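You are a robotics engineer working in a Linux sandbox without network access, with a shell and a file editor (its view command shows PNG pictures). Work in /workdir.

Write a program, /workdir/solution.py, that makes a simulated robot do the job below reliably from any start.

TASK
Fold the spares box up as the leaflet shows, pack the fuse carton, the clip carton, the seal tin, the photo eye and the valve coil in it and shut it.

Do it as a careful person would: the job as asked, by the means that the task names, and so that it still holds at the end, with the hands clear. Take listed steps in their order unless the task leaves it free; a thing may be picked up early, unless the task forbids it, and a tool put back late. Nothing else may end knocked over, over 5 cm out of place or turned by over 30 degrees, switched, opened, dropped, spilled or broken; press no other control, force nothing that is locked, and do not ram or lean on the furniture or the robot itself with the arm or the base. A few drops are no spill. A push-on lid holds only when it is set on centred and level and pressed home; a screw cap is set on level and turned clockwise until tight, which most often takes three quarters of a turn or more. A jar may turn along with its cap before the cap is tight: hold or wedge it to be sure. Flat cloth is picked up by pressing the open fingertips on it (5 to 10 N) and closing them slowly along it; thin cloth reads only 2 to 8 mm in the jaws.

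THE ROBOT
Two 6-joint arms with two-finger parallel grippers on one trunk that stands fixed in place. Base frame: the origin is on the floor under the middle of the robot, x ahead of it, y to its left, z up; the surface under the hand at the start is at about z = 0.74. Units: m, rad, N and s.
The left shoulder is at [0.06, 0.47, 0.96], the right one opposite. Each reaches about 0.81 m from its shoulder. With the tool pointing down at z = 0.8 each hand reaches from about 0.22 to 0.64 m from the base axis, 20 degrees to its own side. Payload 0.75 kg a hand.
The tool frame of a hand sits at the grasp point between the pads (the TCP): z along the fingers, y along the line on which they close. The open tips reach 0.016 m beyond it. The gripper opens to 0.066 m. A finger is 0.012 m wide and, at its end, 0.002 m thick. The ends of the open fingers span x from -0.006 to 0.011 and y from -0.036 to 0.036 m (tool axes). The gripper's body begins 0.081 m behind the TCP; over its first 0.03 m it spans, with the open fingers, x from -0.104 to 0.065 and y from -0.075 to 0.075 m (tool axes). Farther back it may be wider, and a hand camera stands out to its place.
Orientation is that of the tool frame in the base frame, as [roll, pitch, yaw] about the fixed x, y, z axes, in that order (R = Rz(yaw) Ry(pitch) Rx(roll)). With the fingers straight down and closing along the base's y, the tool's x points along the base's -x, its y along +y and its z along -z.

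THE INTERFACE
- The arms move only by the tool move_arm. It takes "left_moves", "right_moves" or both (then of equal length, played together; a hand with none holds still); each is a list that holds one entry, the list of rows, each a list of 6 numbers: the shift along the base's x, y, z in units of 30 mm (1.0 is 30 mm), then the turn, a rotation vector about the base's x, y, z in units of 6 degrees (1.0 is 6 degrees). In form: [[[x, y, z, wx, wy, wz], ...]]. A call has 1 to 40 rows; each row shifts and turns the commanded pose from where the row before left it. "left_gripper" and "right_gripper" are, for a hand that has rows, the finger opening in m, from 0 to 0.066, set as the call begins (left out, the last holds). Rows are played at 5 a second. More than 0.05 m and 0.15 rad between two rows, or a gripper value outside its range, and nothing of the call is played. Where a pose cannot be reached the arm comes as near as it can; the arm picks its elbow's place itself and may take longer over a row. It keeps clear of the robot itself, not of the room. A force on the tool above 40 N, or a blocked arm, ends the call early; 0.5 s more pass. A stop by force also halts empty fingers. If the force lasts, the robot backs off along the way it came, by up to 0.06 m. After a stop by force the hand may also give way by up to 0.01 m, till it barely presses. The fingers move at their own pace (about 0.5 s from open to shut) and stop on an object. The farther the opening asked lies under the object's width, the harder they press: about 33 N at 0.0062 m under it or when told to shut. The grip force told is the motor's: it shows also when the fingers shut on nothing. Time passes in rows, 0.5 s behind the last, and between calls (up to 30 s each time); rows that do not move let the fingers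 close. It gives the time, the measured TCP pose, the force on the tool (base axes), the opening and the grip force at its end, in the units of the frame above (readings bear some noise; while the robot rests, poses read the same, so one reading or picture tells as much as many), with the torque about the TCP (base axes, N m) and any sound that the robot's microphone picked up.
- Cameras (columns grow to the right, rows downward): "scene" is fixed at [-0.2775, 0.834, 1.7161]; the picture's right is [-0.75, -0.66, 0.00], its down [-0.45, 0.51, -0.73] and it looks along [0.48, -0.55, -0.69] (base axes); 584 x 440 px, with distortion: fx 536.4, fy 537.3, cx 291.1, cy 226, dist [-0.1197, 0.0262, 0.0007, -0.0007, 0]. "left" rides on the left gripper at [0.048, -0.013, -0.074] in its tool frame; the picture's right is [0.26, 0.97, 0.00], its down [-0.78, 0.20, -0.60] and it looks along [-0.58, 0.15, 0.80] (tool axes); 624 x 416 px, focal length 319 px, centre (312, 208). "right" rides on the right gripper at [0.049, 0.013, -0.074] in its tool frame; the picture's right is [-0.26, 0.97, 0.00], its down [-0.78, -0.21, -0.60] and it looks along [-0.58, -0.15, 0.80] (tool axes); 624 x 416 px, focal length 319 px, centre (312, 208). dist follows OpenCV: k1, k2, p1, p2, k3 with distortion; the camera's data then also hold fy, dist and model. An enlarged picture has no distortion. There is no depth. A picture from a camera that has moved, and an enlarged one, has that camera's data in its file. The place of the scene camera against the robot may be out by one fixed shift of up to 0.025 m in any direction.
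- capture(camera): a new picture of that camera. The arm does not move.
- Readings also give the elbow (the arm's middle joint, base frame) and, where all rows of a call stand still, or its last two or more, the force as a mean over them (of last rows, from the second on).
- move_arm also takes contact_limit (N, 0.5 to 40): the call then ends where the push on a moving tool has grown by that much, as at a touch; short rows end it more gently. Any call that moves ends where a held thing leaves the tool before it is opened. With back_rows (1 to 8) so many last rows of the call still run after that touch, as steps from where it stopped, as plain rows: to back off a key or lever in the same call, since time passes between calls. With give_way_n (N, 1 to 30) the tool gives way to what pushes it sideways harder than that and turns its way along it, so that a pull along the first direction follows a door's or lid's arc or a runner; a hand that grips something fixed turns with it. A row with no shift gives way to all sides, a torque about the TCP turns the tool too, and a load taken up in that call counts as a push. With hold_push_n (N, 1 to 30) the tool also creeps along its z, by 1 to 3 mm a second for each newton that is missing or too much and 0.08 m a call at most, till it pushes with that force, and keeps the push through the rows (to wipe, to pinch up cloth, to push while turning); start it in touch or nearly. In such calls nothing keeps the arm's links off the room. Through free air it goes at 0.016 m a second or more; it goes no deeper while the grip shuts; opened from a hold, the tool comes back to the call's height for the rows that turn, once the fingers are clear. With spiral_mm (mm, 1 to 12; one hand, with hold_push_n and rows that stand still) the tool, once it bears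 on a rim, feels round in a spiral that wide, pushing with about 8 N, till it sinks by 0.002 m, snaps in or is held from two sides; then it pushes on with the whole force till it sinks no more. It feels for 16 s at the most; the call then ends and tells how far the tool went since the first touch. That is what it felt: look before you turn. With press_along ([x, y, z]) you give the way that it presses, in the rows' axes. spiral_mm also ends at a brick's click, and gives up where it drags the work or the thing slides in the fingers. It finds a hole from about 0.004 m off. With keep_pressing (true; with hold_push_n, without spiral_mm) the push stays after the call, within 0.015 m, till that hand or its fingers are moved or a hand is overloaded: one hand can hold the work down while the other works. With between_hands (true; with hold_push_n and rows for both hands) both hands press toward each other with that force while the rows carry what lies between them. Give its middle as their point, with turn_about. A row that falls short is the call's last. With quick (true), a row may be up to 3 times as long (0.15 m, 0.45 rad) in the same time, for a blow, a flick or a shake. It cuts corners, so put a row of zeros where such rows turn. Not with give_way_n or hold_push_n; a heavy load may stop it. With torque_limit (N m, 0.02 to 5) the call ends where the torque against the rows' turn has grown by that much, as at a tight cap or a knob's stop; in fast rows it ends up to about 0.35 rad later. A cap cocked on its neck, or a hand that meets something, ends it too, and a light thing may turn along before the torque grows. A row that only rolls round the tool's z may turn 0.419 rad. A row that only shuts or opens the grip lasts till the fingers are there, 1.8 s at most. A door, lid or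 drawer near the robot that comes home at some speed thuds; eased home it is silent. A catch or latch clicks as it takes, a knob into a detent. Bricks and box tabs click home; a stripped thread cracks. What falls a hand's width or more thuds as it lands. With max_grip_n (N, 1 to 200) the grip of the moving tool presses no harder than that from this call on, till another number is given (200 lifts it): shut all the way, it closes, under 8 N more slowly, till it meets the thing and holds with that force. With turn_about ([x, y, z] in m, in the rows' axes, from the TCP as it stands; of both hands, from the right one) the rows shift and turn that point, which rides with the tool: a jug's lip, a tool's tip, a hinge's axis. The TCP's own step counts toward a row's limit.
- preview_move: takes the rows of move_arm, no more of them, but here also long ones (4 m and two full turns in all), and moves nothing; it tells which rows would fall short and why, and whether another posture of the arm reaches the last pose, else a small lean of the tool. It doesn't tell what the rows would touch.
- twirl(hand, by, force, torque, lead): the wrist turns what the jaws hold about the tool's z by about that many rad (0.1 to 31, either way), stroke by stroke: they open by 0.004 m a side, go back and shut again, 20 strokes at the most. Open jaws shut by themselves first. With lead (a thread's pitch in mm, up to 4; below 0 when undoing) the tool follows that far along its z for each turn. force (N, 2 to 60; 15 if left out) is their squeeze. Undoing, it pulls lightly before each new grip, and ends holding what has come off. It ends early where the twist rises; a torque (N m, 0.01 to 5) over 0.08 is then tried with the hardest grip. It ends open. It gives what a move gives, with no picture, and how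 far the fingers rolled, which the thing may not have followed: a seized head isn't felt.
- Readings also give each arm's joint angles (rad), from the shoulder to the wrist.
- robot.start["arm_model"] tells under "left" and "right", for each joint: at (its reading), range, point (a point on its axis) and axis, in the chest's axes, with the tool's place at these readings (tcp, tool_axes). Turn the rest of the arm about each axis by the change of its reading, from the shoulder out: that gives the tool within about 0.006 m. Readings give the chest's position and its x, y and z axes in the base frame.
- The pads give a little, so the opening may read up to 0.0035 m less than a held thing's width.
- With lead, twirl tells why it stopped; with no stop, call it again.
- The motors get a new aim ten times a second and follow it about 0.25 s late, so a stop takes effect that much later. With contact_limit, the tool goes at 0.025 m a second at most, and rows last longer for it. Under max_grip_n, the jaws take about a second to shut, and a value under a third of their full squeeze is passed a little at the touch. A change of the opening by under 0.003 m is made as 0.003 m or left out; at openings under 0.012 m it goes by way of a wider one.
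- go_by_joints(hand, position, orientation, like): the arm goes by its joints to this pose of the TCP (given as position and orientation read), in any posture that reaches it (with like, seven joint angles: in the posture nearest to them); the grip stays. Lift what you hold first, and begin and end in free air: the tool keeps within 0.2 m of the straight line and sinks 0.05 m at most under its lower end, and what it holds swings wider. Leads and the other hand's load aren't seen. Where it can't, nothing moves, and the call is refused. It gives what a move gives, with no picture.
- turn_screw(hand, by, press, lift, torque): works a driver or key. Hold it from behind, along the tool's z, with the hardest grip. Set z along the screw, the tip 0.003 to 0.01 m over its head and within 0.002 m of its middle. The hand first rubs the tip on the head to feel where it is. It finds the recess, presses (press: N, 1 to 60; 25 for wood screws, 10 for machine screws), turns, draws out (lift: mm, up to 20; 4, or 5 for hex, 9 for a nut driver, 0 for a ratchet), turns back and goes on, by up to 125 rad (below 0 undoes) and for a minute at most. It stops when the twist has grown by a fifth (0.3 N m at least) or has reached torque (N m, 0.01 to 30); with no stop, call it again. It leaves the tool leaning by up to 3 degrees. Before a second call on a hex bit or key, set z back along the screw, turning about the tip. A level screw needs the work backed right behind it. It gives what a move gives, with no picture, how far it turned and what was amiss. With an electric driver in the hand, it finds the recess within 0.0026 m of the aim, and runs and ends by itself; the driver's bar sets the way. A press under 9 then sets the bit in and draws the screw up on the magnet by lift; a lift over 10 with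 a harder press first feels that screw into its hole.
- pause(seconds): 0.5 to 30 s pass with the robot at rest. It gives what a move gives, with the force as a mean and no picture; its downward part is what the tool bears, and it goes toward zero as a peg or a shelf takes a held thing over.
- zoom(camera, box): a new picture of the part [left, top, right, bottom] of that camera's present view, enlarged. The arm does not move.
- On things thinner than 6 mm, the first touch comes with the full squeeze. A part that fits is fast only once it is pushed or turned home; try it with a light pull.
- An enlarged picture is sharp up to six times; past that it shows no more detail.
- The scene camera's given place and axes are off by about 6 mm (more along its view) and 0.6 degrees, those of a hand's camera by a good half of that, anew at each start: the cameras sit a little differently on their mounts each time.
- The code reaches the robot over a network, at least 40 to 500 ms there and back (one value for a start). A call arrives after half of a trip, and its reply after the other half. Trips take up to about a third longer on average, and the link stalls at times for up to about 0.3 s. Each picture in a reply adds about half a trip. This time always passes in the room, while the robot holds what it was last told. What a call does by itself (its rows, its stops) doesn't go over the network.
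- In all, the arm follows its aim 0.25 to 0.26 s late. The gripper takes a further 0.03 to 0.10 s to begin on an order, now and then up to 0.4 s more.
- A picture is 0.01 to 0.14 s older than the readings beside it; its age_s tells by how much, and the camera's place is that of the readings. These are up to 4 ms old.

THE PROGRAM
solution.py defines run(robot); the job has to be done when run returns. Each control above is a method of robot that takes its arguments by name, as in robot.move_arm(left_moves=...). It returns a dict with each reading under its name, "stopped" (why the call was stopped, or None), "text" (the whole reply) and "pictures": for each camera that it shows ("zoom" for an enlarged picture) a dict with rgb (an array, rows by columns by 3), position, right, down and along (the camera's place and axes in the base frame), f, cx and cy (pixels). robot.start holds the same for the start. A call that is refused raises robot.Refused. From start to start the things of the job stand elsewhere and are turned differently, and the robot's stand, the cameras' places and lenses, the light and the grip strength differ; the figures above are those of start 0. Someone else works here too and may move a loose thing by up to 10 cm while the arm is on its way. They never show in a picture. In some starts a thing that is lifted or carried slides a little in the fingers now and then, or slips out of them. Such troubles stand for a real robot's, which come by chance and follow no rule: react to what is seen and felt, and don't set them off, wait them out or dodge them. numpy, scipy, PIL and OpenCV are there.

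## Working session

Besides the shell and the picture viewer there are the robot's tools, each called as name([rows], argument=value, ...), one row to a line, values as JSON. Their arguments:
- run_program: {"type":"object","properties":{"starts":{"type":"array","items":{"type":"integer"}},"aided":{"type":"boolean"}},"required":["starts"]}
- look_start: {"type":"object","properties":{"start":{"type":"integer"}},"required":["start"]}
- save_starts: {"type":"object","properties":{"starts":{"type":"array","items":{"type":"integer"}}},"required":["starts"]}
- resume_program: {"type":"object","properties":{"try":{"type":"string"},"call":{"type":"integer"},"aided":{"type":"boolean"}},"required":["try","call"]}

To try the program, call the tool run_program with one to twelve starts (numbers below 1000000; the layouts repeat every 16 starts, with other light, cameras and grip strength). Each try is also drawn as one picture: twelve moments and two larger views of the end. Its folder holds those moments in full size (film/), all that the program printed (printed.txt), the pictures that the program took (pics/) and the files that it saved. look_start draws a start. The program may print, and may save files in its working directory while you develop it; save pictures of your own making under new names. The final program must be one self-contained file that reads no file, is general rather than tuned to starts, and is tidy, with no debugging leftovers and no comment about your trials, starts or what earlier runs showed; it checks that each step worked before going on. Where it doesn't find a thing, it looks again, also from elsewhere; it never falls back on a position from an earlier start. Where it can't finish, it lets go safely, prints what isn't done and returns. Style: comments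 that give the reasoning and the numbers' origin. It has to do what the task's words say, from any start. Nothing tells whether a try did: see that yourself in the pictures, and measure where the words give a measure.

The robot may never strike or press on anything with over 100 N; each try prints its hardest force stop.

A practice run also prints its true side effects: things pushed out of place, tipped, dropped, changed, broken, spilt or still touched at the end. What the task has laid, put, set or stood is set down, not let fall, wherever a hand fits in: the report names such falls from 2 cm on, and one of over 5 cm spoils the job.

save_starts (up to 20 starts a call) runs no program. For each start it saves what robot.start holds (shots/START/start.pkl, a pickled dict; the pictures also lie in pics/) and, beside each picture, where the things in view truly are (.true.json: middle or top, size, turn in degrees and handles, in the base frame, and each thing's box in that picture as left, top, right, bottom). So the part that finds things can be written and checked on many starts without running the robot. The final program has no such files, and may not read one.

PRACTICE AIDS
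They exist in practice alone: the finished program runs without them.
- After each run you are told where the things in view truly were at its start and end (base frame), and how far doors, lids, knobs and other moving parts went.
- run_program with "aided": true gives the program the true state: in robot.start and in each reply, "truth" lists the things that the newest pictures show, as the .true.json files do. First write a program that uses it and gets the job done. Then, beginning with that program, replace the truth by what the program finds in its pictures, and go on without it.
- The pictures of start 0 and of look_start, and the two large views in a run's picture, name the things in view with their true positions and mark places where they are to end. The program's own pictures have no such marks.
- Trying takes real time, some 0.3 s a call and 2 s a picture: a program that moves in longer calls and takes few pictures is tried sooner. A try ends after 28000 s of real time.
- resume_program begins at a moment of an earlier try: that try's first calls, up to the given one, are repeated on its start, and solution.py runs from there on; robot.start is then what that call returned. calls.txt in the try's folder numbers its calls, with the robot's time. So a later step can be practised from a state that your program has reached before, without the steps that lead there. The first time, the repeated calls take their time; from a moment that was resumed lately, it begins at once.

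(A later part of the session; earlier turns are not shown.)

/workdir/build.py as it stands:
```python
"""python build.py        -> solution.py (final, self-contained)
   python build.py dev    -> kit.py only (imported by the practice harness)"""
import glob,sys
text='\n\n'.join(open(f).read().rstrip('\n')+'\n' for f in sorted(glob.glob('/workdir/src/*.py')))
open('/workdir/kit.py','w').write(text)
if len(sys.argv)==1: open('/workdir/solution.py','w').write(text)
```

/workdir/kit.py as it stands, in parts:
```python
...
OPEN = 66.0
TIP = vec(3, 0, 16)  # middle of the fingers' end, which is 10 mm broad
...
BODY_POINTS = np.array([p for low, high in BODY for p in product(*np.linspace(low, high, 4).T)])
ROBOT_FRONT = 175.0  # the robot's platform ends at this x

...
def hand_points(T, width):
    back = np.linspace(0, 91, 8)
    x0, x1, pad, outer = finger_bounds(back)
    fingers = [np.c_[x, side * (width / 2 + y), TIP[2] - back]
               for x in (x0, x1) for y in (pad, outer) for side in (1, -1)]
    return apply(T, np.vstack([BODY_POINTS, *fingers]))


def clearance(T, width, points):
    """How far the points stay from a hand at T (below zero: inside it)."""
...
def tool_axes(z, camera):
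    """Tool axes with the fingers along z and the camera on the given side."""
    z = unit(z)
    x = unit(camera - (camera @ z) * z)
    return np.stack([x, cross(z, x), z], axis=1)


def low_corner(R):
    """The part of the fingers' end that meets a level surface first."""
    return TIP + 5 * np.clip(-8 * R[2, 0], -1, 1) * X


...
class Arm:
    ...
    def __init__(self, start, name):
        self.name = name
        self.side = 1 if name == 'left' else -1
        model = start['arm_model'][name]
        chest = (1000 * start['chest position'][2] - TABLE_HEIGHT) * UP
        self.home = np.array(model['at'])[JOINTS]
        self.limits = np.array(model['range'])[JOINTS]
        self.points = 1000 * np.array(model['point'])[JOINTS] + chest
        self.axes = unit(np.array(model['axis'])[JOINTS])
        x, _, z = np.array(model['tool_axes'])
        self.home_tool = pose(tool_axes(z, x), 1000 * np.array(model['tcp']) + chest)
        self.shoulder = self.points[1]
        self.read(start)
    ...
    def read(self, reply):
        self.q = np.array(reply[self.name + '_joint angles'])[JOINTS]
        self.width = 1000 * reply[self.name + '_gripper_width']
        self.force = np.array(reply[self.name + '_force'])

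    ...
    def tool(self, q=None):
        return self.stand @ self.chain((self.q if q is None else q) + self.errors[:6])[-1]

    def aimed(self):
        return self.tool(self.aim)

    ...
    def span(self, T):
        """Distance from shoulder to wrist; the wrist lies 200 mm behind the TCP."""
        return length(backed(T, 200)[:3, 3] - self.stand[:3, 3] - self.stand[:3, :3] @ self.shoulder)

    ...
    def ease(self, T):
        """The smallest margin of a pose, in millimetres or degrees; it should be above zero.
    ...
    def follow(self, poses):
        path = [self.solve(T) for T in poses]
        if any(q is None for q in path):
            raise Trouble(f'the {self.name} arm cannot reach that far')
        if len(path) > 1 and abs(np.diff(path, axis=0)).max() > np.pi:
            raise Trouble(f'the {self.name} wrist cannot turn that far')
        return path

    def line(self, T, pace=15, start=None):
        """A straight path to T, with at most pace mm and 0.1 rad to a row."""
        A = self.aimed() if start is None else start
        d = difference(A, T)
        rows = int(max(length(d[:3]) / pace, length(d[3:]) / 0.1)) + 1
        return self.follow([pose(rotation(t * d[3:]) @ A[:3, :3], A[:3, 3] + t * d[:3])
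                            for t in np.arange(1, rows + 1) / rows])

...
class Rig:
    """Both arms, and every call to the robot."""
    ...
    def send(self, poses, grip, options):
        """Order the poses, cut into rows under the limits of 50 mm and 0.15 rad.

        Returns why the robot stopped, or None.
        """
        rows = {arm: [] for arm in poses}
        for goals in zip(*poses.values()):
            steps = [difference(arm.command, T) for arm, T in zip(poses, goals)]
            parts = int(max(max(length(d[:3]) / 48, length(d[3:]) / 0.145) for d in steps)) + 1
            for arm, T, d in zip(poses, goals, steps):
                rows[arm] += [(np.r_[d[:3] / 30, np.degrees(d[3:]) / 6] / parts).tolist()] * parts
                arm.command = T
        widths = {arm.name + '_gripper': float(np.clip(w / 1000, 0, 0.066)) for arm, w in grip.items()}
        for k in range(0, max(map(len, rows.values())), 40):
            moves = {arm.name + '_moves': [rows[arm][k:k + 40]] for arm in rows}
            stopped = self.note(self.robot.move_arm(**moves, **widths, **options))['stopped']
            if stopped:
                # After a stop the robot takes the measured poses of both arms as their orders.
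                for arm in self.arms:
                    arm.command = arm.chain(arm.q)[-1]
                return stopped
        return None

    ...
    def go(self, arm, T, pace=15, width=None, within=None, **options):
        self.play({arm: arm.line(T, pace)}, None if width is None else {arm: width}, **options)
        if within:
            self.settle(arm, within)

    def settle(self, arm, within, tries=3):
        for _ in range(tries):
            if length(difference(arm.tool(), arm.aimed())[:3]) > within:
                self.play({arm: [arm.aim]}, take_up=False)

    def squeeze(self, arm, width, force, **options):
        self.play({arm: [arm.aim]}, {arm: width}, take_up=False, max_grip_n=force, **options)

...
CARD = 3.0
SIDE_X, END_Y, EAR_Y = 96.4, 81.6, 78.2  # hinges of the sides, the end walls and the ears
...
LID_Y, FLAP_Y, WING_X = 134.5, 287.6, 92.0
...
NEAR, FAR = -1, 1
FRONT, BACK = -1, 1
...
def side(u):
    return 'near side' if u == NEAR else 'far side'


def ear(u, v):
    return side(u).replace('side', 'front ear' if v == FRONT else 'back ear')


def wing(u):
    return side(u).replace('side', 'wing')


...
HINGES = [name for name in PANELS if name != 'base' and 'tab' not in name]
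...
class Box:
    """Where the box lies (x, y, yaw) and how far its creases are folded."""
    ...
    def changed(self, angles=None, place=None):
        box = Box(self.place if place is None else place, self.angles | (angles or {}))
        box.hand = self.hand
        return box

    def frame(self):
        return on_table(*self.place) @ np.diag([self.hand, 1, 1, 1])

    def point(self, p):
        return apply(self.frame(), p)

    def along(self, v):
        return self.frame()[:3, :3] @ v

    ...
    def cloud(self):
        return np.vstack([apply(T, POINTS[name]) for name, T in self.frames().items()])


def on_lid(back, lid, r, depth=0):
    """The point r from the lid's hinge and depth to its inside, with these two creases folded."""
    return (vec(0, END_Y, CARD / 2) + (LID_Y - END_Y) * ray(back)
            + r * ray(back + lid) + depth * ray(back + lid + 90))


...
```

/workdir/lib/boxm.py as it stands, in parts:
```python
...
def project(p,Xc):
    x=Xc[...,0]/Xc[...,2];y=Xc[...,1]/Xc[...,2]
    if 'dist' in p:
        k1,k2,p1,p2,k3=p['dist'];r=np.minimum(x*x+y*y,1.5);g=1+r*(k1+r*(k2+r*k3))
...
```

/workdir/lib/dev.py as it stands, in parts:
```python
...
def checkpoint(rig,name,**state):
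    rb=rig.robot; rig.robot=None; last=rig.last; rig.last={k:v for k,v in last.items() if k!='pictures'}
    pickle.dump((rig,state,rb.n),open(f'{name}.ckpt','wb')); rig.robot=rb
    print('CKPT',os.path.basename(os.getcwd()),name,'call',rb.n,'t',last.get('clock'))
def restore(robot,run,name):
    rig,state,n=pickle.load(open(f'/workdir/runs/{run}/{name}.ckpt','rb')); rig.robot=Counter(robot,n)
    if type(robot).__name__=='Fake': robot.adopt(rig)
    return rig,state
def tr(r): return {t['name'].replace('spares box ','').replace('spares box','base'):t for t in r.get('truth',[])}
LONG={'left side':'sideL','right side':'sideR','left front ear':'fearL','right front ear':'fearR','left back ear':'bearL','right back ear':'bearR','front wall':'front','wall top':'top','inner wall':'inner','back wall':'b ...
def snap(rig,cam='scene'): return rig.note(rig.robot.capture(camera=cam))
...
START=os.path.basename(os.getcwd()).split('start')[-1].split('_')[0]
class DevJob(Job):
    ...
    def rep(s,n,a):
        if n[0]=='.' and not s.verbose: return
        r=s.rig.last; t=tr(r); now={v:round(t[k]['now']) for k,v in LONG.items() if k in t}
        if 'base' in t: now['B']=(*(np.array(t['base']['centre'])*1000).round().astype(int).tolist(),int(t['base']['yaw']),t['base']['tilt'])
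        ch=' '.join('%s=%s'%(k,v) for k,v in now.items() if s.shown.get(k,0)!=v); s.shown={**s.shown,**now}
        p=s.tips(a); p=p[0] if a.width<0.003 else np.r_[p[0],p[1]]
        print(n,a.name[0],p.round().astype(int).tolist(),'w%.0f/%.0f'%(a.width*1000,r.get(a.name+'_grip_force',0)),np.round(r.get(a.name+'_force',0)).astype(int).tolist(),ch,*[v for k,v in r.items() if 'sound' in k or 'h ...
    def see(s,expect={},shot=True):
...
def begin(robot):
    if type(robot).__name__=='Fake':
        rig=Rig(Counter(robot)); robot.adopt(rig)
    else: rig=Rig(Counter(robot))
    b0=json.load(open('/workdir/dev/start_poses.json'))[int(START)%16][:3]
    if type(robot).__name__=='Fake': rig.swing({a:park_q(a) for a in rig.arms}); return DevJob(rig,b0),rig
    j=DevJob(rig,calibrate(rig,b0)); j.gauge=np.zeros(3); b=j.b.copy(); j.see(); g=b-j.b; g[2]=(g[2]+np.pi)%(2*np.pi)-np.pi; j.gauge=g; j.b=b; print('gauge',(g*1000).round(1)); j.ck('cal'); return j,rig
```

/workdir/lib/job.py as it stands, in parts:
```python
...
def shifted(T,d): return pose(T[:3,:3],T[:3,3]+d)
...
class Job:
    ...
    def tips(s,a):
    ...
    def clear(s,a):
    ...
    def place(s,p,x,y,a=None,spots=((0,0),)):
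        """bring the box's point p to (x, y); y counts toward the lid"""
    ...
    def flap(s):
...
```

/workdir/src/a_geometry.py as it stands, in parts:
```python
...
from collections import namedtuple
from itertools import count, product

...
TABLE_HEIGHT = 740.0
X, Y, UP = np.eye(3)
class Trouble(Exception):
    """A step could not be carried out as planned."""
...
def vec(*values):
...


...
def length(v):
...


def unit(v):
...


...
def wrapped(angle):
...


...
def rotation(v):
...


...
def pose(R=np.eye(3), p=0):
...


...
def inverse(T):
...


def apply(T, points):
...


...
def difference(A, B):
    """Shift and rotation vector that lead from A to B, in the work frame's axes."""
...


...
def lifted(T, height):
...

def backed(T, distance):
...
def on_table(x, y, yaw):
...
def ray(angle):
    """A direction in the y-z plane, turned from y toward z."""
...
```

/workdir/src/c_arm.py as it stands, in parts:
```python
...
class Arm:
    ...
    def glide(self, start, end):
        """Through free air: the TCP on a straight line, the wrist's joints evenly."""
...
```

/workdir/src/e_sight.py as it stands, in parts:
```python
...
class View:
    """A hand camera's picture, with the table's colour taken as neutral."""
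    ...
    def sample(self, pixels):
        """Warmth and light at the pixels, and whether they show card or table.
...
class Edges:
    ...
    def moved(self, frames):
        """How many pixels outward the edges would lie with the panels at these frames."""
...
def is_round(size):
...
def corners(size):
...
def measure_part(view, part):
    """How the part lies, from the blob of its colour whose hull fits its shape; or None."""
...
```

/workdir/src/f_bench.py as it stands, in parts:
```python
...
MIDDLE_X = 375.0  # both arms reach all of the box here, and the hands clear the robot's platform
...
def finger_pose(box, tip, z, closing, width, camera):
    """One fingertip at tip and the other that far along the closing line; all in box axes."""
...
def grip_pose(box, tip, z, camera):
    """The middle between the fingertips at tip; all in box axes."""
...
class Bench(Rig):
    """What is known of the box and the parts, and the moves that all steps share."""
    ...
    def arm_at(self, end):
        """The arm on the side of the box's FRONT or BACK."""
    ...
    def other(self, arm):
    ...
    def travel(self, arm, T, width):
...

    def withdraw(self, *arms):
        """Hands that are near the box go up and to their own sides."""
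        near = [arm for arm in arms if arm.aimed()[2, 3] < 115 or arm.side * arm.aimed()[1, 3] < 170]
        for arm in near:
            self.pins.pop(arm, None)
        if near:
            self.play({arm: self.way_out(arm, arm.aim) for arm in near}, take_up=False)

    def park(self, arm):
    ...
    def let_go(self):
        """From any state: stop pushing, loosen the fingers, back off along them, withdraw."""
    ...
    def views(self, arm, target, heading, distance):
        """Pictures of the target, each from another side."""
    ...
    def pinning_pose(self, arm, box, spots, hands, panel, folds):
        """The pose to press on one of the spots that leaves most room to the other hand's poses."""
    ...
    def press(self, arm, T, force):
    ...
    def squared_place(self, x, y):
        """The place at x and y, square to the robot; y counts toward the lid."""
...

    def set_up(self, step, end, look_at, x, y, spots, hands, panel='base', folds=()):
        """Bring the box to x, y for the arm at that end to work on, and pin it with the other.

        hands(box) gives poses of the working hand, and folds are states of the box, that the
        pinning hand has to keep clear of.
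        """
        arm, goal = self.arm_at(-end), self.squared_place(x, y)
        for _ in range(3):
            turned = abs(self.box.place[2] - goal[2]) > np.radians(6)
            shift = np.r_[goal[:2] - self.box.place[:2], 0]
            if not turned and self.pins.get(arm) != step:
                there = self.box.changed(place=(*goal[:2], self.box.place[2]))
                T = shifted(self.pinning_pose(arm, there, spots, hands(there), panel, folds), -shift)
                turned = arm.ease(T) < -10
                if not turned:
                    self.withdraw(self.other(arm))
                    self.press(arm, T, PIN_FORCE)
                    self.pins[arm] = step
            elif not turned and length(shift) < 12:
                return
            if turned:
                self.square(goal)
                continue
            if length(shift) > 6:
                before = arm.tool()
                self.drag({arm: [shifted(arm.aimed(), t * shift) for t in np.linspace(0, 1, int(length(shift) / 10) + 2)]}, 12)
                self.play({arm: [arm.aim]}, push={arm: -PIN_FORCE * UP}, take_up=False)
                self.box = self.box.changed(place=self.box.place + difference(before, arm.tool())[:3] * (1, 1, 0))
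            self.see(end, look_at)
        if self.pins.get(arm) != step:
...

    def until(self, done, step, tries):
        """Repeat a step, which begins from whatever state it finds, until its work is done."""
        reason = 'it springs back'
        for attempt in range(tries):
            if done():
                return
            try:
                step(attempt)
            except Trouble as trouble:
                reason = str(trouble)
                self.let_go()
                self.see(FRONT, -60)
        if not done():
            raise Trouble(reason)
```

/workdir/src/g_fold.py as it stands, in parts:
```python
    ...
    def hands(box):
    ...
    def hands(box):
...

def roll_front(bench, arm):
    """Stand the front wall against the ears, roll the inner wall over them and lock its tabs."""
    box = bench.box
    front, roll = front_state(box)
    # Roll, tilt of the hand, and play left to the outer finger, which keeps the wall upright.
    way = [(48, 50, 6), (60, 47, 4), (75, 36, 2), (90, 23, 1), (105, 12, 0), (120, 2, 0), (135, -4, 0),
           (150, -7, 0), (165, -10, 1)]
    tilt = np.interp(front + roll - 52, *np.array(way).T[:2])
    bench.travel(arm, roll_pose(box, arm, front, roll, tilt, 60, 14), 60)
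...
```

```bash
cd /workdir; cat > src/h_pack.py <<'E'
# ----------------------------------------------------------------------------------- packing

GRIP_FORCE = 12.0  # holds several times a part's weight and spares the light cartons
GRIP_HEIGHT = 8.0  # fingertips just under a part's middle

Move = namedtuple('Move', 'arm grip goal')  # grip: the tool's pose in the part's frame


def part_points(lie):
    rim = corners(lie.size)[1::2]
    return apply(lie.pose, np.linspace(rim[:, None], rim[None], 7).reshape(-1, 3))


def note_parts(bench, view):
    """Note where the view shows parts, and return those."""
    seen = {part: lie for part in PARTS if (lie := measure_part(view, part))}
    bench.lies.update(seen)
    return seen


def look_about(bench, target, distance):
    arm = bench.left if target[1] > 0 else bench.right
    bench.withdraw(bench.other(arm))
    return bench.views(arm, target, unit(X + 0.6 * unit((target - arm.shoulder) * (1, 1, 0))), distance)


def find_part(bench, part):
    """Look where it was last seen, then all over the table, then all over from other sides."""
    spots = [vec(x, way * y, 0) for x, y in ((350, 330), (520, 330), (380, 480), (430, 130), (620, 200), (560, 520))
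             for way in (-1, 1)]
    last = bench.lies.pop(part, None)
    if last:
        spots = [last.pose[:3, 3], *sorted(spots, key=lambda spot: length(spot - last.pose[:3, 3]))]
    for sides in (1, 3):
        for spot in spots:
            for view in islice(look_about(bench, spot, 330), sides):
                if part in note_parts(bench, view):
                    return
    raise Trouble(f'the {part.name} is not to be found')


def obstacles_to(bench, part):
    card = bench.box.cloud()
    return np.vstack([card[card[:, 2] > 5]] + [part_points(lie) for p, lie in bench.lies.items() if p != part])


def grips(size):
    """Across the part's breadth. The hand leans only as far as the arm's reach makes it."""
    tilts = sorted(product((0, 12, -12, 24, -24, 36, -36), (0, 8, -8, 15, -15)), key=lambda t: abs(t[0]) + 3 * abs(t[1]))
    for (lean, roll), yaw in product(tilts, range(0, 360, 30 if is_round(size) else 180)):
        R = rotation(np.radians(yaw) * UP) @ rotation(np.radians(roll) * X) @ rotation(np.radians(lean) * Y)
        R = R @ tool_axes(-UP, X)
        yield pose(R, (GRIP_HEIGHT + abs(roll) / 6) * UP - R @ TIP)


def plan_move(bench, part, goals):
    """An arm and a grip that serve where the part lies and at one of the goals; or None."""
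    lie, obstacles = bench.lies[part], obstacles_to(bench, part)

    def works(arm, T):
        return (min(arm.ease(T), arm.ease(lifted(T, 75))) > 0 and apply(T, BODY_POINTS)[:, 0].min() > ROBOT_FRONT
                and clearance(T, lie.size[1] + 7, obstacles) > 0)

    for grip, arm in product(grips(lie.size), sorted(bench.arms, key=lambda arm: -arm.side * lie.pose[1, 3])):
        if works(arm, lie.pose @ grip):
            goal = next((goal for goal in goals if works(arm, goal @ grip)), None)
            if goal is not None:
                return Move(arm, grip, goal)
    return None


def holds(arm, lie):
    return abs(arm.width - (lie.size[1] - 1.5)) < 4  # the pads give, so it reads up to 3.5 mm less


def pick_up(bench, part, move):
    """Grip the part, unless a last look from just above shows that it has been moved."""
    arm, lie = move.arm, bench.lies[part]
    T, obstacles = lie.pose @ move.grip, obstacles_to(bench, part)
    openings = [w for w in (OPEN, lie.size[1] + 16) if clearance(T, w, obstacles) > 4]
    width = min(OPEN, max(openings, default=lie.size[1] + 8))
    bench.withdraw(bench.other(arm))
    bench.travel(arm, backed(T, 65), OPEN)
    seen = measure_part(bench.view(arm), part)
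    if not seen or seen.size != lie.size:
        find_part(bench, part)
        return False
    # A round part has no yaw, and the others look the same after half a turn.
    turn = 0 if is_round(lie.size) else wrapped(2 * difference(lie.pose, seen.pose)[5]) / 2
    bench.lies[part] = Lie(pose(rotation(turn * UP) @ lie.pose[:3, :3], seen.pose[:3, 3]), lie.size)
    if length(difference(lie.pose, seen.pose)[:3]) > 12 or abs(turn) > 0.25:
        return False
    T = bench.lies[part].pose @ move.grip
    bench.go(arm, backed(T, 25), width=width, within=1.5)
    bench.go(arm, T, 6, within=1.5)
    bench.squeeze(arm, 0, GRIP_FORCE)
    if not holds(arm, lie):
        raise Trouble(f'the {part.name} was not between the fingers')
    return True


def move_part(bench, part, move, height):
    """Pick the part up, carry it at that height, set it down at the goal and see how it lies."""
    if not pick_up(bench, part, move):
        return
    arm, lie, T = move.arm, bench.lies[part], move.goal @ move.grip
    above, = arm.follow([lifted(T, height)])
    bench.lies[part] = lie
    bench.go(arm, lifted(arm.aimed(), height), 10)
    if holds(arm, lie):
        bench.play({arm: arm.glide(arm.aim, above) + [above]}, take_up=False)
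        bench.settle(arm, 1.5)
    if holds(arm, lie):
        bench.lies[part] = Lie(move.goal, lie.size)
        bench.go(arm, lifted(T, 10), 8, within=1.5)
        bench.go(arm, T, 4, within=1)
        bench.squeeze(arm, lie.size[1] + 7, 200)
        bench.go(arm, backed(T, 75), 10)
        bench.squeeze(arm, OPEN, 200)
        if part in note_parts(bench, bench.view(arm)):
            return
    find_part(bench, part)


def work_area(bench):
    """Points over which the blank will pass as it is turned square and moved about."""
    start, goal = bench.box.place, bench.squared_place(MIDDLE_X, -35)
    places = [*np.linspace(start, goal, 6), *(bench.squared_place(x, y) for x in (360, 425) for y in (-85, 40))]
    return np.vstack([bench.box.changed(place=place).cloud()[::3] for place in places]) * (1, 1, 0)


def is_aside(area, point):
    return length(area - point).min() > 52  # half a part's diagonal, and room for the blank to stray


def shows_table(view, point):
    points = point + np.vstack([np.c_[radius * AROUND, np.zeros(len(AROUND))] for radius in (15, 30, 45)])
    return view.sample(view.project(apply(inverse(view.camera), points)))[3].mean() > 0.95


def put_aside(bench, part, area):
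    """Move the part to a bare spot beside the work area, where its arm reaches it well."""
    way = np.sign(bench.lies[part].pose[1, 3])
    spots = [vec(x, way * y, 0) for y in (370, 430, 465) for x in (400, 315, 485, 360, 440, 280)]
    for view in look_about(bench, vec(400, way * 430, 0), 360):
        note_parts(bench, view)
        others = [lie.pose[:3, 3] for p, lie in bench.lies.items() if p != part]
        bare = [spot for spot in spots if is_aside(area, spot) and shows_table(view, spot)
                and all(length(spot - other) > 80 for other in others)]
        move = plan_move(bench, part, [on_table(*spot[:2], yaw) for spot in bare for yaw in np.arange(12) * np.pi / 6])
        if move:
            return move_part(bench, part, move, 40)
    raise Trouble(f'the {part.name} cannot be moved')


def clear_work_area(bench):
    area = work_area(bench)
    for part in PARTS:
        if part not in bench.lies:
            find_part(bench, part)
    for part in sorted(PARTS, key=lambda part: -abs(bench.lies[part].pose[1, 3])):
        bench.until(lambda: part in bench.lies and is_aside(area, bench.lies[part].pose[:3, 3]),
                    lambda _: put_aside(bench, part, area), 5, lambda: find_part(bench, part))


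def slot_poses(box, part):
    """Lengthwise along y, either way round. The doubled front wall shifts the rows back by 3.5 mm."""
    x, row = part.slot
    middle = box.point((x, 3.5 + 36 * row * box.hand, CARD))
    return [pose(rotation((box.place[2] + turn) * UP), middle) for turn in (np.pi / 2, -np.pi / 2)]


def is_packed(bench, part):
    """In its slot, and so clear of where the wings and the flap come down."""
    if part not in bench.lies:
        return False
    lie = bench.lies[part]
    points = apply(inverse(bench.box.frame()), part_points(lie))
    off = difference(lie.pose, slot_poses(bench.box, part)[0])
    return length(off[:2]) < 12 and (abs(points - (0, 3.5, 0)) < (82, 76, 45)).all()


def place_box(bench):
    """Square in the middle, where it stays for packing and shutting."""
    bench.set_up('packing', FRONT, -40, MIDDLE_X, 0, [(0, 0), (0, 30)], lambda box: [], turned=4)
    bench.withdraw(*bench.arms)


def pack(bench, part):
    def step(_):
        move = plan_move(bench, part, slot_poses(bench.box, part))
        if move:
            move_part(bench, part, move, 70)  # over the walls, which are 56 mm high
            bench.see(BACK if move.arm is bench.arm_at(BACK) else FRONT, 0)
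        else:
            put_aside(bench, part, work_area(bench))

    def look_again():
        bench.see(FRONT, -40)
        find_part(bench, part)

    find_part(bench, part)
    bench.until(lambda: is_packed(bench, part), step, 6, look_again)
E
cat > src/i_lid.py <<'E'
# ---------------------------------------------------------------------------------- shutting
# The lid's crease stays sprung, and so does the flap's. Once the flap is behind the front
# wall the two springs hold each other. Until then one hand has to pin the box against the
# lid's spring, and then the two hands take the box between them.


def wing_grip_pose(box, back, lid, off=0):
    """On both faces of the near wing, which is the only handle on the flat lid."""
    outward = ray(np.interp(back + lid, (0, 60), (70, 115)))
    return grip_pose(box, on_lid(back, lid, 85, 22) + off * outward - (WING_X - 2) * X, -outward, Y)


def lid_pose(box, back, lid, r, tilt, width=0, off=0):
    """A fingertip behind the lid, r from its hinge; the hand is tilted back."""
    tip = on_lid(back, lid, 154.6, -2.5) - (154.6 - r) * ray(max(back + lid, 117 - tilt))
    return finger_pose(box, tip + off * Y, -ray(90 - tilt), ray(-tilt), width, -X)


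def back_corner_pose(box, lid, play):
    """One fingertip on the lid and the other behind the back wall. Also gives the opening."""
    tip = on_lid(90, lid, 50, -2.5)
    y = END_Y + CARD / 2 + play - tip[1]
    z = min(tip[2] - 38, np.sqrt(65 ** 2 - y ** 2), 1.15 * y)
    return lid_pose(box, 90, lid, 50, np.degrees(np.arctan2(z, y)), np.hypot(y, z)), np.hypot(y, z)


def front_corner_pose(box, lid, slope, width):
    """One fingertip on the lid and the other, sloping down from it, before the flap."""
    closing = 90 + lid + slope
    return finger_pose(box, on_lid(90, lid, 125, -2.5), ray(closing + 90), ray(closing), width, -X)


def wall_top_pose(box):
    """Shut fingertips on the front wall, with the hand lying back out of the lid's way."""
    return grip_pose(box, vec(0, -77, 56) + 5 * ray(45), vec(0, 1, -1), vec(0, 1, 1))


def lift_lid(bench, arm):
    """Crease the back wall far enough for a finger to get under the lid."""
    box = bench.box
    back, lid = box.angles['back wall'], box.angles['lid']
    bench.travel(arm, wing_grip_pose(box, back, lid, 38), 35)
    bench.go(arm, wing_grip_pose(box, back, lid), within=2)
    bench.squeeze(arm, 0, 15)
    arm.touch = TIP
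    states = [(angle, min(angle / 3, 8)) for angle in np.linspace(back, 58, 16)]
    bench.play({arm: arm.follow([wing_grip_pose(box, *state) for state in states])},
               push={arm: [box.along(3 * ray(angle + 40)) for angle, _ in states]})
    bench.pause(HOLD)
    bench.play({arm: arm.follow([wing_grip_pose(box, *state) for state in np.linspace((58, 8), (22, 6), 8)])})
    bench.play({arm: [arm.aim] + arm.line(wing_grip_pose(box, 22, 6, 48))}, {arm: 30}, max_grip_n=200)


def lower_lid(bench, arm):
    """Push the back wall up, and the lid over until its flap hangs before the front wall."""
    box = bench.box
    back, lid = box.angles['back wall'], box.angles['lid']
    bench.travel(arm, lid_pose(box, back, lid, 122, 38, off=22), 0)
    backs = np.linspace(back, 90, 16)
    lids = np.maximum(lid, np.interp(backs, (back, back + 15, 90), (lid, 12, 26)))
    bench.play({arm: arm.follow([lid_pose(box, b, l, 123, 38) for b, l in zip(backs, lids)])})
    bench.pause(4)
    bench.play({arm: arm.follow([lid_pose(box, 90, *state) for state in np.linspace((26, 123, 38), (45, 60, 42), 10)])})
    for angle, play in ((48, 8), (57, 4), (66, 2)):
        T, width = back_corner_pose(box, angle, play)
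        bench.go(arm, T, 6, width)
    bench.settle(arm, 1)


def tuck_flap(bench, front, back):
    """The front hand bends the flap in past square and brings it down behind the front wall."""
    box = bench.box
    bench.pins.clear()
    bench.play({front: [front.aim] * 2 + front.line(backed(lifted(front.aimed(), 3), 70), 10)})
    bench.go(front, backed(front_corner_pose(box, 66, 40, 64), 50), width=64)
    bench.go(front, front_corner_pose(box, 66, 40, 64), 8)
    for lid, slope, width in ((68, 46, 48), (68, 52, 35), (73, 52, 35), (79, 52, 35), (81, 20, 60), (86, 20, 60), (91, 20, 60)):
        T, opening = back_corner_pose(box, lid - 2, 1)
        bench.play({front: front.line(front_corner_pose(box, lid, slope, width), 5), back: back.line(T, 5)},
                   {front: width, back: opening})
    bench.pause(HOLD)
    for arm in (back, front):
        bench.play({arm: [arm.aim] + arm.line(backed(arm.aimed(), 60), 8)}, {arm: OPEN})


def is_shut(box):
    back, lid = box.angles['back wall'], box.angles['lid']
    return abs(back - 90) < 6 and abs(back + lid - 180) < 3


def shut_lid(bench):
    front, back = bench.arm_at(FRONT), bench.arm_at(BACK)

    def step(_):
        if front not in bench.pins:
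            bench.withdraw(back)
            bench.press(front, wall_top_pose(bench.box), 16)
            bench.pins[front] = 'lid'
        angles = bench.box.angles
        if on_lid(angles['back wall'], angles['lid'], FLAP_Y - LID_Y)[2] < 42:
            lift_lid(bench, back)
            bench.see(BACK, 170, {'back wall': 18, 'lid': 8})
            return
        lower_lid(bench, back)
        tuck_flap(bench, front, back)
        bench.box = bench.box.changed({'back wall': 90, 'lid': 90, 'flap': 90})
        bench.withdraw(front, back)
        bench.see(FRONT, -20, {'back wall': 90, 'lid': 90})

    bench.until(lambda: is_shut(bench.box), step, 6)
E
cat > src/j_run.py <<'E'
# ----------------------------------------------------------------------------------- the job

STEPS = [('find the blank', Bench.calibrate),
         ('clear the work area', clear_work_area),
         *[(f'fold up the {side(u)}', fold_side, u) for u in (FAR, NEAR)],
         *[(f'turn in the {ear(u, v)}', fold_ear, u, v) for v in (BACK, FRONT) for u in (NEAR, FAR)],
         ('raise and lock the front wall', fold_front),
         *[(f'crease the {wing(u)}', fold_wing, u) for u in (NEAR, FAR)],
         ('crease the flap', fold_flap),
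         ('set the box square', place_box),
         *[(f'pack the {part.name}', pack, part) for part in PARTS],
         ('shut the lid', shut_lid)]


def run(robot):
    bench = Bench(robot)
    for k, (what, step, *arguments) in enumerate(STEPS):
        try:
            step(bench, *arguments)
        except (Trouble, robot.Refused) as trouble:
            print(f'Could not {what}: {trouble}.')
            print('Not done:', '; '.join(what for what, *_ in STEPS[k:]))
            break
    try:
        bench.let_go()
        for arm in bench.arms:
            bench.park(arm)
    except (Trouble, robot.Refused) as trouble:
        print(f'The hands are not clear: {trouble}.')
E
python - <<'E'
s=open('/workdir/src/f_bench.py').read()
s=s.replace("def set_up(self, step, end, look_at, x, y, spots, hands, panel='base', folds=()):","def set_up(self, step, end, look_at, x, y, spots, hands, panel='base', folds=(), turned=6):")
s=s.replace("""            turned = abs(self.box.place[2] - goal[2]) > np.radians(6)
""","""            askew = abs(self.box.place[2] - goal[2]) > np.radians(turned)
""").replace("if not turned and self.pins","if not askew and self.pins").replace("turned = arm.ease(T) < -10\n                if not turned:","askew = arm.ease(T) < -10\n                if not askew:").replace("elif not turned and length","elif not askew and length").replace("            if turned:\n","            if askew:\n")
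s=s.replace('''    def until(self, done, step, tries):''','''    def until(self, done, step, tries, look_again=None):''').replace('''                self.let_go()
                self.see(FRONT, -60)''','''                self.let_go()
                look_again() if look_again else self.see(FRONT, -60)''')
open('/workdir/src/f_bench.py','w').write(s)
E
sed -i 's/^from itertools import count, product/from itertools import count, islice, product/' src/a_geometry.py
cat > dev/harness.py <<'E'
"""practice harness: solution.py = 'from dev.harness import *; def run(robot): practise(robot, ...)'"""
import sys,os,pickle,time,traceback,gzip; sys.path.insert(0,'/workdir')
import numpy as np, kit
from kit import *
np.set_printoptions(linewidth=220,suppress=True,legacy='1.25')
S=dict(bench=None,n=0,last={},shown={},oracle=False,gauge=np.zeros(3),seen=0,scene=True,step='')
class Counter:
    def __init__(s,robot): s._r=robot; s.start=robot.start; s.Refused=robot.Refused
    def __getattr__(s,k):
        f=getattr(s._r,k)
        def g(**kw):
            S['n']+=1; r=f(**kw); S['last']=r; log_call(k,kw,r); return r
        return g
def log(*a):
    with open('log.txt','a') as f: print(*a,file=f)
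def truth(r=None): return {t['name'].replace('spares box ','').replace('spares box','base'):t for t in (r or S['last']).get('truth',[])}
def true_name(n,hand):
    for u,w in ((NEAR,'near'),(FAR,'far')):
        if n.startswith(w): return ('left' if u*hand<0 else 'right')+n[len(w):].replace('wing','lid wing')
    return 'lid flap' if n=='flap' else n
def true_angles(hand,t): return {n:t[true_name(n,hand)]['now'] for n in HINGES if true_name(n,hand) in t}
def true_place(box,t):
    A=[];B=[]
    for n,p in (('front wall',(0,-END_Y)),('back wall',(0,END_Y)),('near side',(-SIDE_X,0)),('far side',(SIDE_X,0))):
        if true_name(n,box.hand) in t: A.append((p[0]*box.hand,p[1])); B.append(1000*np.array(t[true_name(n,box.hand)]['pivot'][:2]))
    if len(A)<2: return None
    A=np.array(A);B=np.array(B); a=A-A.mean(0); b=B-B.mean(0)
    y=np.arctan2((a[:,0]*b[:,1]-a[:,1]*b[:,0]).sum(),(a*b).sum()); y=box.place[2]+wrapped(y-box.place[2])
    return np.r_[B.mean(0)-rotation(y*UP)[:2,:2]@A.mean(0),y]
def short(n): return ''.join(w[0] for w in n.split()) if ' ' in n else n
def log_call(kind,kw,r):
    b=S['bench']
    if b is None or kind in('capture','zoom'): return
    st=[f.name+':%d'%f.lineno for f in traceback.extract_stack() if f.filename.endswith('kit.py') and f.name not in('send','play','note','go','squeeze','pause','until','step','<lambda>','settle')]
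    if kind=='pause' and st and st[-1].startswith('photo'): return
    out='%d %.0fs %s'%(S['n'],r.get('clock',0),'>'.join(st[-2:]))+(' pause' if kind=='pause' else '')
    for a in b.arms:
        if a.name+'_moves' in kw:
            a.read(r); T=a.tool(); tips=apply(T,[low_corner(T[:3,:3])+k*a.width/2*Y for k in ((1,-1) if a.width>3 else (0,))])
            if b.box: tips=apply(inverse(b.box.frame()),tips)
            out+=' | %s %s e%.1f w%.0f/%.0f F%s'%(a.name[0],tips.ravel().round().astype(int).tolist(),length(difference(T,a.aimed())[:3]),a.width,r.get(a.name+'_grip_force',0),a.force.round().astype(int).tolist())
    if b.box:
        t=truth(r); now={short(n):round(v) for n,v in true_angles(b.box.hand,t).items()}
        if 'base' in t: now['B']=(*(np.array(t['base']['centre'])*1000).round().astype(int).tolist(),int(t['base']['yaw']),t['base']['tilt'])
        out+=' '+' '.join('%s=%s'%(k,v) for k,v in now.items() if S['shown'].get(k,0)!=v); S['shown'].update(now)
    log(out.replace(', ',','),r.get('heard') or '',('STOP '+r['stopped'][:70]) if r.get('stopped') else '')
def scene(b):
    t=truth()
    if S['scene'] and 'truth' in S['last']: t={**t,**truth(b.robot.capture(camera='scene'))}
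    return t
def zoom(b,p=(0,0,30),size=200):
    pic=S['scene_pic']; C=np.stack([pic['right'],pic['down'],pic['along']],1); c=C.T@((b.box.point(p)+TABLE_HEIGHT*UP)/1000-pic['position'])
    u,v=pic['f']*c[:2]/c[2]+(pic['cx'],pic['cy']); h=size/1000*pic['f']/c[2]
    b.robot.zoom(camera='scene',box=[int(max(0,u-h)),int(max(0,v-h*.75)),int(min(583,u+h)),int(min(439,v+h*.75))])
def dump(kind,**d):
    S['seen']+=1; os.makedirs('data',exist_ok=True); pickle.dump(d,open('data/%03d_%s.pkl'%(S['n'],kind),'wb'))
_init=View.__init__
def init(s,picture,arm,tint=None):
    _init(s,picture,arm,tint); s.raw=dict(picture=picture,camera=s.camera,tint=s.tint,arm=arm.name,q=s.q,errors=arm.errors); s.t=truth(); s.n=S['n']
    if type(S['robot']).__name__!='Fake': dump('view',raw=s.raw,truth=s.t,gauge=S['gauge'],step=S['step'],box=S['bench'].box)
View.__init__=init
_mb=kit.measure_box
def mb(view,box,unsure=()):
    if type(S['robot']).__name__=='Fake': return box
    found=_mb(view,box,unsure); t=scene(S['bench']); true=None
    if t:
        p=true_place(box,t); true=box.changed(true_angles(box.hand,t),None if p is None else p+S['gauge'])
    dump('box',view=view.n,box=box,unsure=list(unsure),true=true,found=found)
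    f=found or box; names=[n for n in HINGES if n in unsure or (true and abs(f.angles[n]-true.angles[n])>3)]
    log('  SEE',view.n,'ok' if found else 'NONE',(f.place*[1,1,57.3]).round(1),'err',((f.place-true.place)*[1,1,57.3]).round(1) if true else '',' '.join('%s %.0f'%(n,f.angles[n])+('(%.0f)'%true.angles[n] if true else '') for n in names))
    if S['oracle'] and true:
        true.angles={n:(v if abs(v)>0.8 else 0.0) for n,v in true.angles.items()}; return true
    return found
kit.measure_box=mb
_mp=kit.measure_part
def mp(view,part):
    if type(S['robot']).__name__=='Fake': return S['robot'].part(view,part)
    lie=_mp(view,part); t=view.t.get(part.name)
    if lie:
        e=''
        if t: e='err %s yaw %.0f'%((lie.pose[:2,3]-1000*np.array(t['centre'][:2])-S['gauge'][:2]).round(1),np.degrees(wrapped(2*(np.arctan2(lie.pose[1,0],lie.pose[0,0])-np.radians(t['yaw'])))/2))
        log('  PART',view.n,part.name,lie.pose[:2,3].round(),lie.size if lie.size!=part.size else '',e)
    return lie
kit.measure_part=mp
_sb=kit.sight_blank
def sb(view,box):
    if type(S['robot']).__name__=='Fake': return Sighting(view.arm,view.q,inverse(on_table(*S['robot'].place))@view.camera,np.eye(6)*1e-8,1-abs(box.hand-Box(S['robot'].place).hand)/2)
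    s=_sb(view,box); log('  BLANK',view.n,'share %.2f'%s.share,box.place.round(2)); return s
kit.sight_blank=sb
_tr=Trouble.__init__
def tri(s,*a):
    _tr(s,*a); log('  TROUBLE',a,[f.name+':%d'%f.lineno for f in traceback.extract_stack() if f.filename.endswith('kit.py')][-4:])
Trouble.__init__=tri
def checkpoint(b,name):
    rb=b.robot; b.robot=None; pickle.dump((b,{k:S[k] for k in('n','gauge','scene_pic','shown')}),open('%s.ckpt'%name,'wb')); b.robot=rb; log('CKPT',name,'call',S['n'])
def begin(robot,resume=None,oracle=False,scene=True):
    S.update(robot=robot,oracle=oracle,scene=scene)
    if resume:
        b,d=pickle.load(open('/workdir/runs/%s/%s.ckpt'%resume,'rb')); S.update(d); b.robot=Counter(robot)
    else: b=Bench(Counter(robot)); S['scene_pic']={k:v for k,v in robot.start['pictures']['scene'].items() if k!='rgb'}
    S['bench']=b
    if type(robot).__name__=='Fake': robot.adopt(b)
    return b
def practise(robot,resume=None,first=0,last=99,oracle=False,scene=True,skip=()):
    b=begin(robot,resume,oracle,scene); done=[]
    for k,(what,step,*args) in enumerate(STEPS):
        if k<first or k>last or k in skip: continue
        log('=====',k,what); S['step']=what; n=S['n']
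        try: step(b,*args)
        except Trouble as t:
            print('FAILED',k,what,t); break
        except Exception:
            print('CRASH',k,what,traceback.format_exc()[-700:]); break
        if k==0 and 'truth' in S['last']:
            p=true_place(b.box,globals()['scene'](b)); S['gauge']=b.box.place-p; log('gauge',S['gauge'].round(3),[a.errors.round(3) for a in b.arms])
        checkpoint(b,k+1); done.append('%d:%d'%(k,S['n']-n))
    print('calls',' '.join(done),'total',S['n'])
    if last==99:
        b.let_go()
        for a in b.arms: b.park(a)
        b.pause(10)
    if b.box: zoom(b)
    return b
E
cat > dev/fake.py <<'E'
"""kinematic dry run: python dev/fake.py START [first last]"""
import sys,os,json,glob,shutil; sys.path.insert(0,'/workdir'); N=int(sys.argv[1])
d='/tmp/fake%d'%N; shutil.rmtree(d,ignore_errors=True); os.makedirs(d); os.chdir(d)
from dev.harness import *
import dev.harness as H
class Fake:
    Refused=ValueError
    def __init__(s):
        s.start=pickle.load(open(f'/workdir/shots/{N}/start.pkl','rb')); s.t=0; s.said=set()
        p=json.load(open('/workdir/dev/start_poses.json'))[N]; s.place=vec(p[0]*1000,p[1]*1000,p[2])
        s.parts={t['name']:t for f in glob.glob(f'/workdir/shots/{N}/pics/*.true.json') for t in json.load(open(f))['things']}
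    def adopt(s,b): s.b=b; s.w={a.name:a.width for a in b.arms}
    def part(s,view,part):
        t=s.parts[part.name]; s.__dict__.setdefault('lies',{}); lie=s.b.lies.get(part) or s.lies.get(part) or Lie(on_table(*(1000*np.array(t['centre'][:2])),np.radians(t['yaw'])),part.size)
        s.lies[part]=lie; s.lies.update(s.b.lies); c=apply(inverse(view.camera),lie.pose[:3,3]); u=view.project(c)
        if c[2]>0 and 30<u[0]<590 and 20<u[1]<400 and (u[1]<100 or 215<u[0]<400): s.near=lie; return lie
    def reply(s):
        r={'stopped':None,'text':'','clock':round(s.t,1),'pictures':s.start['pictures']}
        if sys._getframe(1).f_code.co_name=='move_arm' and any(f.name=='roll_front' for f in traceback.extract_stack()): r['heard']='click'
        for a in s.b.arms:
            r[a.name+'_joint angles']=np.insert(a.aim,2,0); r[a.name+'_gripper_width']=s.w[a.name]/1000; r[a.name+'_force']=[0,0,0]
        return r
    def warn(s,what,v):
        st=[f.name for f in traceback.extract_stack() if f.filename.endswith('kit.py') and f.name not in('send','play','go','squeeze','until','step','<lambda>','settle')]
        key=(S['step'],what,st[-1])
        if key not in s.said: s.said.add(key); print('  !!',S['n'],S['step'],'>'.join(st[-2:]),what,np.round(v,1))
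    def move_arm(s,**k):
        for a in s.b.arms:
            if a.name+'_gripper' in k:
                w=1000*k[a.name+'_gripper']; f=k.get('max_grip_n',200)
                if any(f.name=='pinch' for f in traceback.extract_stack()): w+=12*(f<20)
                elif f==GRIP_FORCE and w==0: w=min(s.b.lies.values(),key=lambda l:length(l.pose[:3,3]-a.aimed()[:3,3])).size[1]-1
                s.w[a.name]=w
            if a.name+'_moves' in k: n=len(k[a.name+'_moves'][0])
        s.t+=0.2*n+0.6; return s.reply()
    def pause(s,seconds): s.t+=seconds; return s.reply()
    def capture(s,**k): return s.reply()
    zoom=capture
f=Fake()
_play=Rig.play
def play(b,paths,grip=None,*a,**k):
    rows=max(map(len,paths.values())); st=[x.name for x in traceback.extract_stack()]; free=any(n in st for n in('travel','withdraw','move_part'))
    for i in range(rows):
        T={m:m.tool(paths[m][min(i,len(paths[m])-1)]) if m in paths else m.aimed() for m in b.arms}; w={m:(grip or {}).get(m,m.width) for m in b.arms}
        g=clearance(T[b.left],w[b.left],hand_points(T[b.right],w[b.right]))
        if g<5: f.warn('hands',g)
        for m in paths:
            P=hand_points(T[m],w[m]); e=m.ease(T[m]); q=paths[m][min(i,len(paths[m])-1)]
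            if e<-4: f.warn('ease '+m.name,[e,m.span(T[m]),*np.degrees(q[3:])])
            if P[P[:,2]<100,0].min(initial=999)<170: f.warn('platform',P[:,0].min())
            if P[:256,2].min()<5 or P[:,2].min()<-2: f.warn('table',P[:,2].min())
            if (P[:,0]-0.4*P[:,2]).max()>555 and abs(T[m][1,3])<330: f.warn('leaflet?',(P[:,0]-0.4*P[:,2]).max())
            if free and b.box and i>2:
                C=b.box.cloud(); g=clearance(T[m],w[m],C[C[:,2]>4])
                if g<1: f.warn('box',g)
    return _play(b,paths,grip,*a,**k)
Rig.play=play
kit.search_box=lambda view,box,yaws:[min([f.place,f.place+(0,0,np.pi)],key=lambda p:abs(wrapped(p[2]-np.mean(yaws))))]
kit.shows_table=lambda view,p:True
t=time.time(); practise(f,None,0,int(sys.argv[2]) if len(sys.argv)>2 else 99); print('sim %.0f s, cpu %.1f s'%(f.t,time.time()-t)); os.system('grep TROUBLE log.txt | head -5')
E
python build.py dev; python dev/fake.py 2
```

```text
  !! 92 clear the work area pick_up>travel leaflet? 562.1
  !! 95 clear the work area move_part>pick_up leaflet? 586.0
  !! 98 clear the work area put_aside>move_part leaflet? 603.5
  !! 234 turn in the near back ear fold_ear hands 3.9
  !! 266 turn in the near front ear fold_ear hands -3.4
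  !! 430 crease the far wing fold_flat>pinch hands -1.2
  !! 440 crease the far wing fold_flat>sweep hands 4.4
  !! 468 crease the flap fold_flat>pinch hands 3.8
  !! 485 set the box square press>travel hands 4.6
  !! 486 set the box square set_up>press hands -30.3
  !! 487 set the box square set_up>drag hands -29.3
  !! 488 set the box square place_box>set_up hands -30.5
calls 0:61 1:86 2:38 3:37 4:20 5:11 6:21 7:11 8:75 9:48 10:38 11:38 12:10 13:23 14:24 15:23 16:21 17:23 18:38 total 646
sim 1231 s, cpu 13.8 s
```

```bash
cd /workdir; python - <<'E'
s=open('/workdir/src/f_bench.py').read()
s=s.replace("""                T = shifted(self.pinning_pose(arm, there, spots, hands(there), panel, folds), -shift)
                askew = arm.ease(T) < -10
                if not askew:
                    self.withdraw(self.other(arm))
""","""                self.withdraw(worker)
                T = self.pinning_pose(arm, there, spots, [shifted(worker.aimed(), shift), *hands(there)], panel, folds)
                T = shifted(T, -shift)
                askew = arm.ease(T) < -10
                if not askew:
""").replace("arm, goal = self.arm_at(-end), self.squared_place(x, y)","worker, arm, goal = self.arm_at(end), self.arm_at(-end), self.squared_place(x, y)")
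open('/workdir/src/f_bench.py','w').write(s)
s=open('/workdir/dev/fake.py').read()
s=s.replace("Rig.play=play\n","""Rig.play=play
_pp=Bench.pinning_pose
def pp(b,arm,box,spots,hands,panel,folds):
    T=_pp(b,arm,box,spots,hands,panel,folds); C=np.vstack([hand_points(h,OPEN) for h in hands])
    if 'v' in sys.argv[-1]: print('   pin',S['step'],apply(inverse(box.frame()),apply(T,TIP)).round(),'tilt %.0f ease %.0f gap %.0f'%(np.degrees(np.arccos(-T[2,2])),arm.ease(T),clearance(T,0,C)))
    return T
Bench.pinning_pose=pp
""")
open('/workdir/dev/fake.py','w').write(s)
E
python build.py dev; python dev/fake.py 2 99 v; for s in 4 13; do echo S$s; python dev/fake.py $s; done
```

```text
  !! 92 clear the work area pick_up>travel leaflet? 562.1
  !! 95 clear the work area move_part>pick_up leaflet? 586.0
  !! 98 clear the work area put_aside>move_part leaflet? 603.5
   pin fold up the far side [-8. 41.  5.] tilt 32 ease 10 gap 15
   pin fold up the near side [ 8. 58.  6.] tilt 40 ease 6 gap 8
   pin turn in the near back ear [ 23. -61.   5.] tilt 24 ease 17 gap 7
  !! 234 turn in the near back ear fold_ear hands 3.9
   pin turn in the near front ear [ 0. 65.  3.] tilt 24 ease 10 gap -4
  !! 266 turn in the near front ear fold_ear hands -3.4
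   pin raise and lock the front wall [-2. 46.  5.] tilt 32 ease 9 gap 12
   pin crease the near wing [-23. 168.   6.] tilt 40 ease 16 gap -7
  !! 361 crease the near wing press>travel hands -0.4
  !! 361 crease the near wing press>travel box -1.2
  !! 363 crease the near wing set_up>press hands -5.7
  !! 364 crease the near wing set_up>drag hands -4.2
  !! 365 crease the near wing fold_flat>set_up hands 1.8
   pin crease the far wing [-15. 178.   3.] tilt 32 ease 11 gap 6
  !! 421 crease the far wing fold_flat>pinch hands -2.1
   pin crease the flap [  0. 160.   3.] tilt 32 ease 23 gap 24
   pin set the box square [ 4. 31.  6.] tilt 40 ease 2 gap -5
  !! 475 set the box square press>travel hands -0.6
  !! 476 set the box square set_up>press hands -16.0
  !! 477 set the box square set_up>drag hands -13.2
  !! 478 set the box square place_box>set_up hands -2.1
calls 0:61 1:86 2:38 3:37 4:20 5:11 6:21 7:11 8:75 9:40 10:37 11:37 12:10 13:22 14:24 15:23 16:21 17:23 18:38 total 635
sim 1216 s, cpu 13.3 s
S4
  !! 147 clear the work area pick_up>travel leaflet? 560.5
  !! 150 clear the work area move_part>pick_up leaflet? 607.3
  !! 153 clear the work area put_aside>move_part leaflet? 634.6
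  !! 232 fold up the near side fold_flat>pinch hands 1.3
  !! 260 turn in the near back ear fold_ear hands -0.3
  !! 292 turn in the near front ear fold_ear hands -4.3
  !! 386 crease the near wing press>travel hands -3.8
  !! 387 crease the near wing set_up>press hands -16.5
  !! 388 crease the near wing set_up>drag hands -17.0
  !! 389 crease the near wing fold_flat>set_up hands -0.8
  !! 395 crease the near wing fold_flat>pinch hands 2.1
  !! 418 crease the near wing fold_flat>sweep hands 4.1
  !! 445 crease the far wing fold_flat>pinch hands 1.5
  !! 499 set the box square press>travel hands -3.0
  !! 500 set the box square set_up>press hands -7.2
  !! 501 set the box square set_up>drag hands -5.6
  !! 502 set the box square place_box>set_up hands -5.8
calls 0:60 1:102 2:48 3:37 4:21 5:11 6:21 7:11 8:74 9:39 10:37 11:37 12:10 13:23 14:23 15:23 16:22 17:24 18:37 total 660
sim 1234 s, cpu 14.0 s
S13
  !! 121 clear the work area pick_up>travel leaflet? 559.1
  !! 124 clear the work area move_part>pick_up leaflet? 580.8
  !! 127 clear the work area put_aside>move_part leaflet? 600.8
  !! 223 turn in the near back ear fold_ear hands 3.5
  !! 255 turn in the near front ear fold_ear hands -3.3
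  !! 350 crease the near wing press>travel hands 1.1
  !! 350 crease the near wing press>travel table 4.2
  !! 352 crease the near wing set_up>press hands -4.0
  !! 352 crease the near wing set_up>press table 0.5
  !! 353 crease the near wing set_up>drag hands -3.3
  !! 353 crease the near wing set_up>drag table -6.9
  !! 354 crease the near wing fold_flat>set_up table -6.9
  !! 389 crease the far wing press>travel table 2.9
  !! 410 crease the far wing fold_flat>pinch hands -1.5
  !! 561 pack the photo eye pack>move_part leaflet? 557.9
calls 0:60 1:76 2:37 3:37 4:21 5:11 6:21 7:11 8:75 9:40 10:37 11:37 12:18 13:23 14:24 15:23 16:21 17:23 18:38 total 633
sim 1174 s, cpu 13.7 s
```

```bash
cd /workdir; python - <<'E'
import json,glob
for N in range(16):
    P={t['name']:t for f in glob.glob(f'shots/{N}/pics/*.true.json') for t in json.load(open(f))['things']}
    if N==0: print([k for k in P if 'spares' not in k]); print([P[k] for k in P if 'leaf' in k or 'sheet' in k or 'stand' in k])
    print(N,' '.join('%s(%d,%d,%d)'%(k.split()[0],*[round(v*1000) for v in P[k]['centre'][:2]],P[k]['yaw']) for k in P if 'spares' not in k and 'centre' in P[k]))
E
```

```text
['fuse carton', 'clip carton', 'seal tin', 'photo eye', 'valve coil']
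[]
0 fuse(448,-277,168) clip(494,445,-136) seal(476,-349,14) photo(540,-206,-29) valve(296,437,-29)
1 fuse(576,-222,39) clip(417,423,-179) seal(424,-301,16) photo(284,-235,-31) valve(559,389,42)
2 fuse(383,-287,-97) clip(562,375,79) seal(538,-311,-177) photo(584,-224,178) valve(451,382,46)
3 fuse(254,-302,14) clip(547,413,-56) seal(543,-212,110) photo(420,-261,-46) valve(414,388,-31)
4 fuse(300,-329,-172) clip(599,202,-163) seal(333,-481,68) photo(373,-324,76) valve(391,302,-29)
5 fuse(410,-337,-142) clip(362,380,63) seal(274,-244,174) photo(494,-239,113) valve(474,422,74)
6 fuse(400,-461,-78) clip(567,248,-36) seal(503,-483,-149) photo(551,-218,-134) valve(404,331,119)
7 fuse(679,-224,23) clip(382,374,-86) seal(428,-314,-85) photo(288,-346,-147) valve(285,306,171)
8 fuse(519,-382,-179) clip(431,300,-23) seal(404,-389,163) photo(282,-557,-131) valve(247,211,90)
9 fuse(321,-367,-157) clip(256,324,84) photo(453,-286,78) valve(350,328,132)
10 fuse(650,-275,112) clip(358,508,-137) seal(653,-134,9) photo(448,-248,-25) valve(510,444,-155)
11 fuse(276,-375,173) clip(503,367,153) seal(360,-444,49) photo(474,-428,-69) valve(455,280,-75)
12 fuse(377,-385,145) clip(519,390,68) seal(392,-298,28) photo(292,-258,-175) valve(422,340,-94)
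13 fuse(612,-529,93) clip(483,383,167) seal(392,-496,144) photo(585,-427,141) valve(579,172,131)
14 fuse(390,-231,-70) clip(270,437,-74) seal(545,-378,40) photo(261,-261,47) valve(430,508,-180)
15 fuse(330,-281,-2) clip(584,428,102) seal(427,-426,-4) photo(539,-320,-76) valve(288,282,-108)
```

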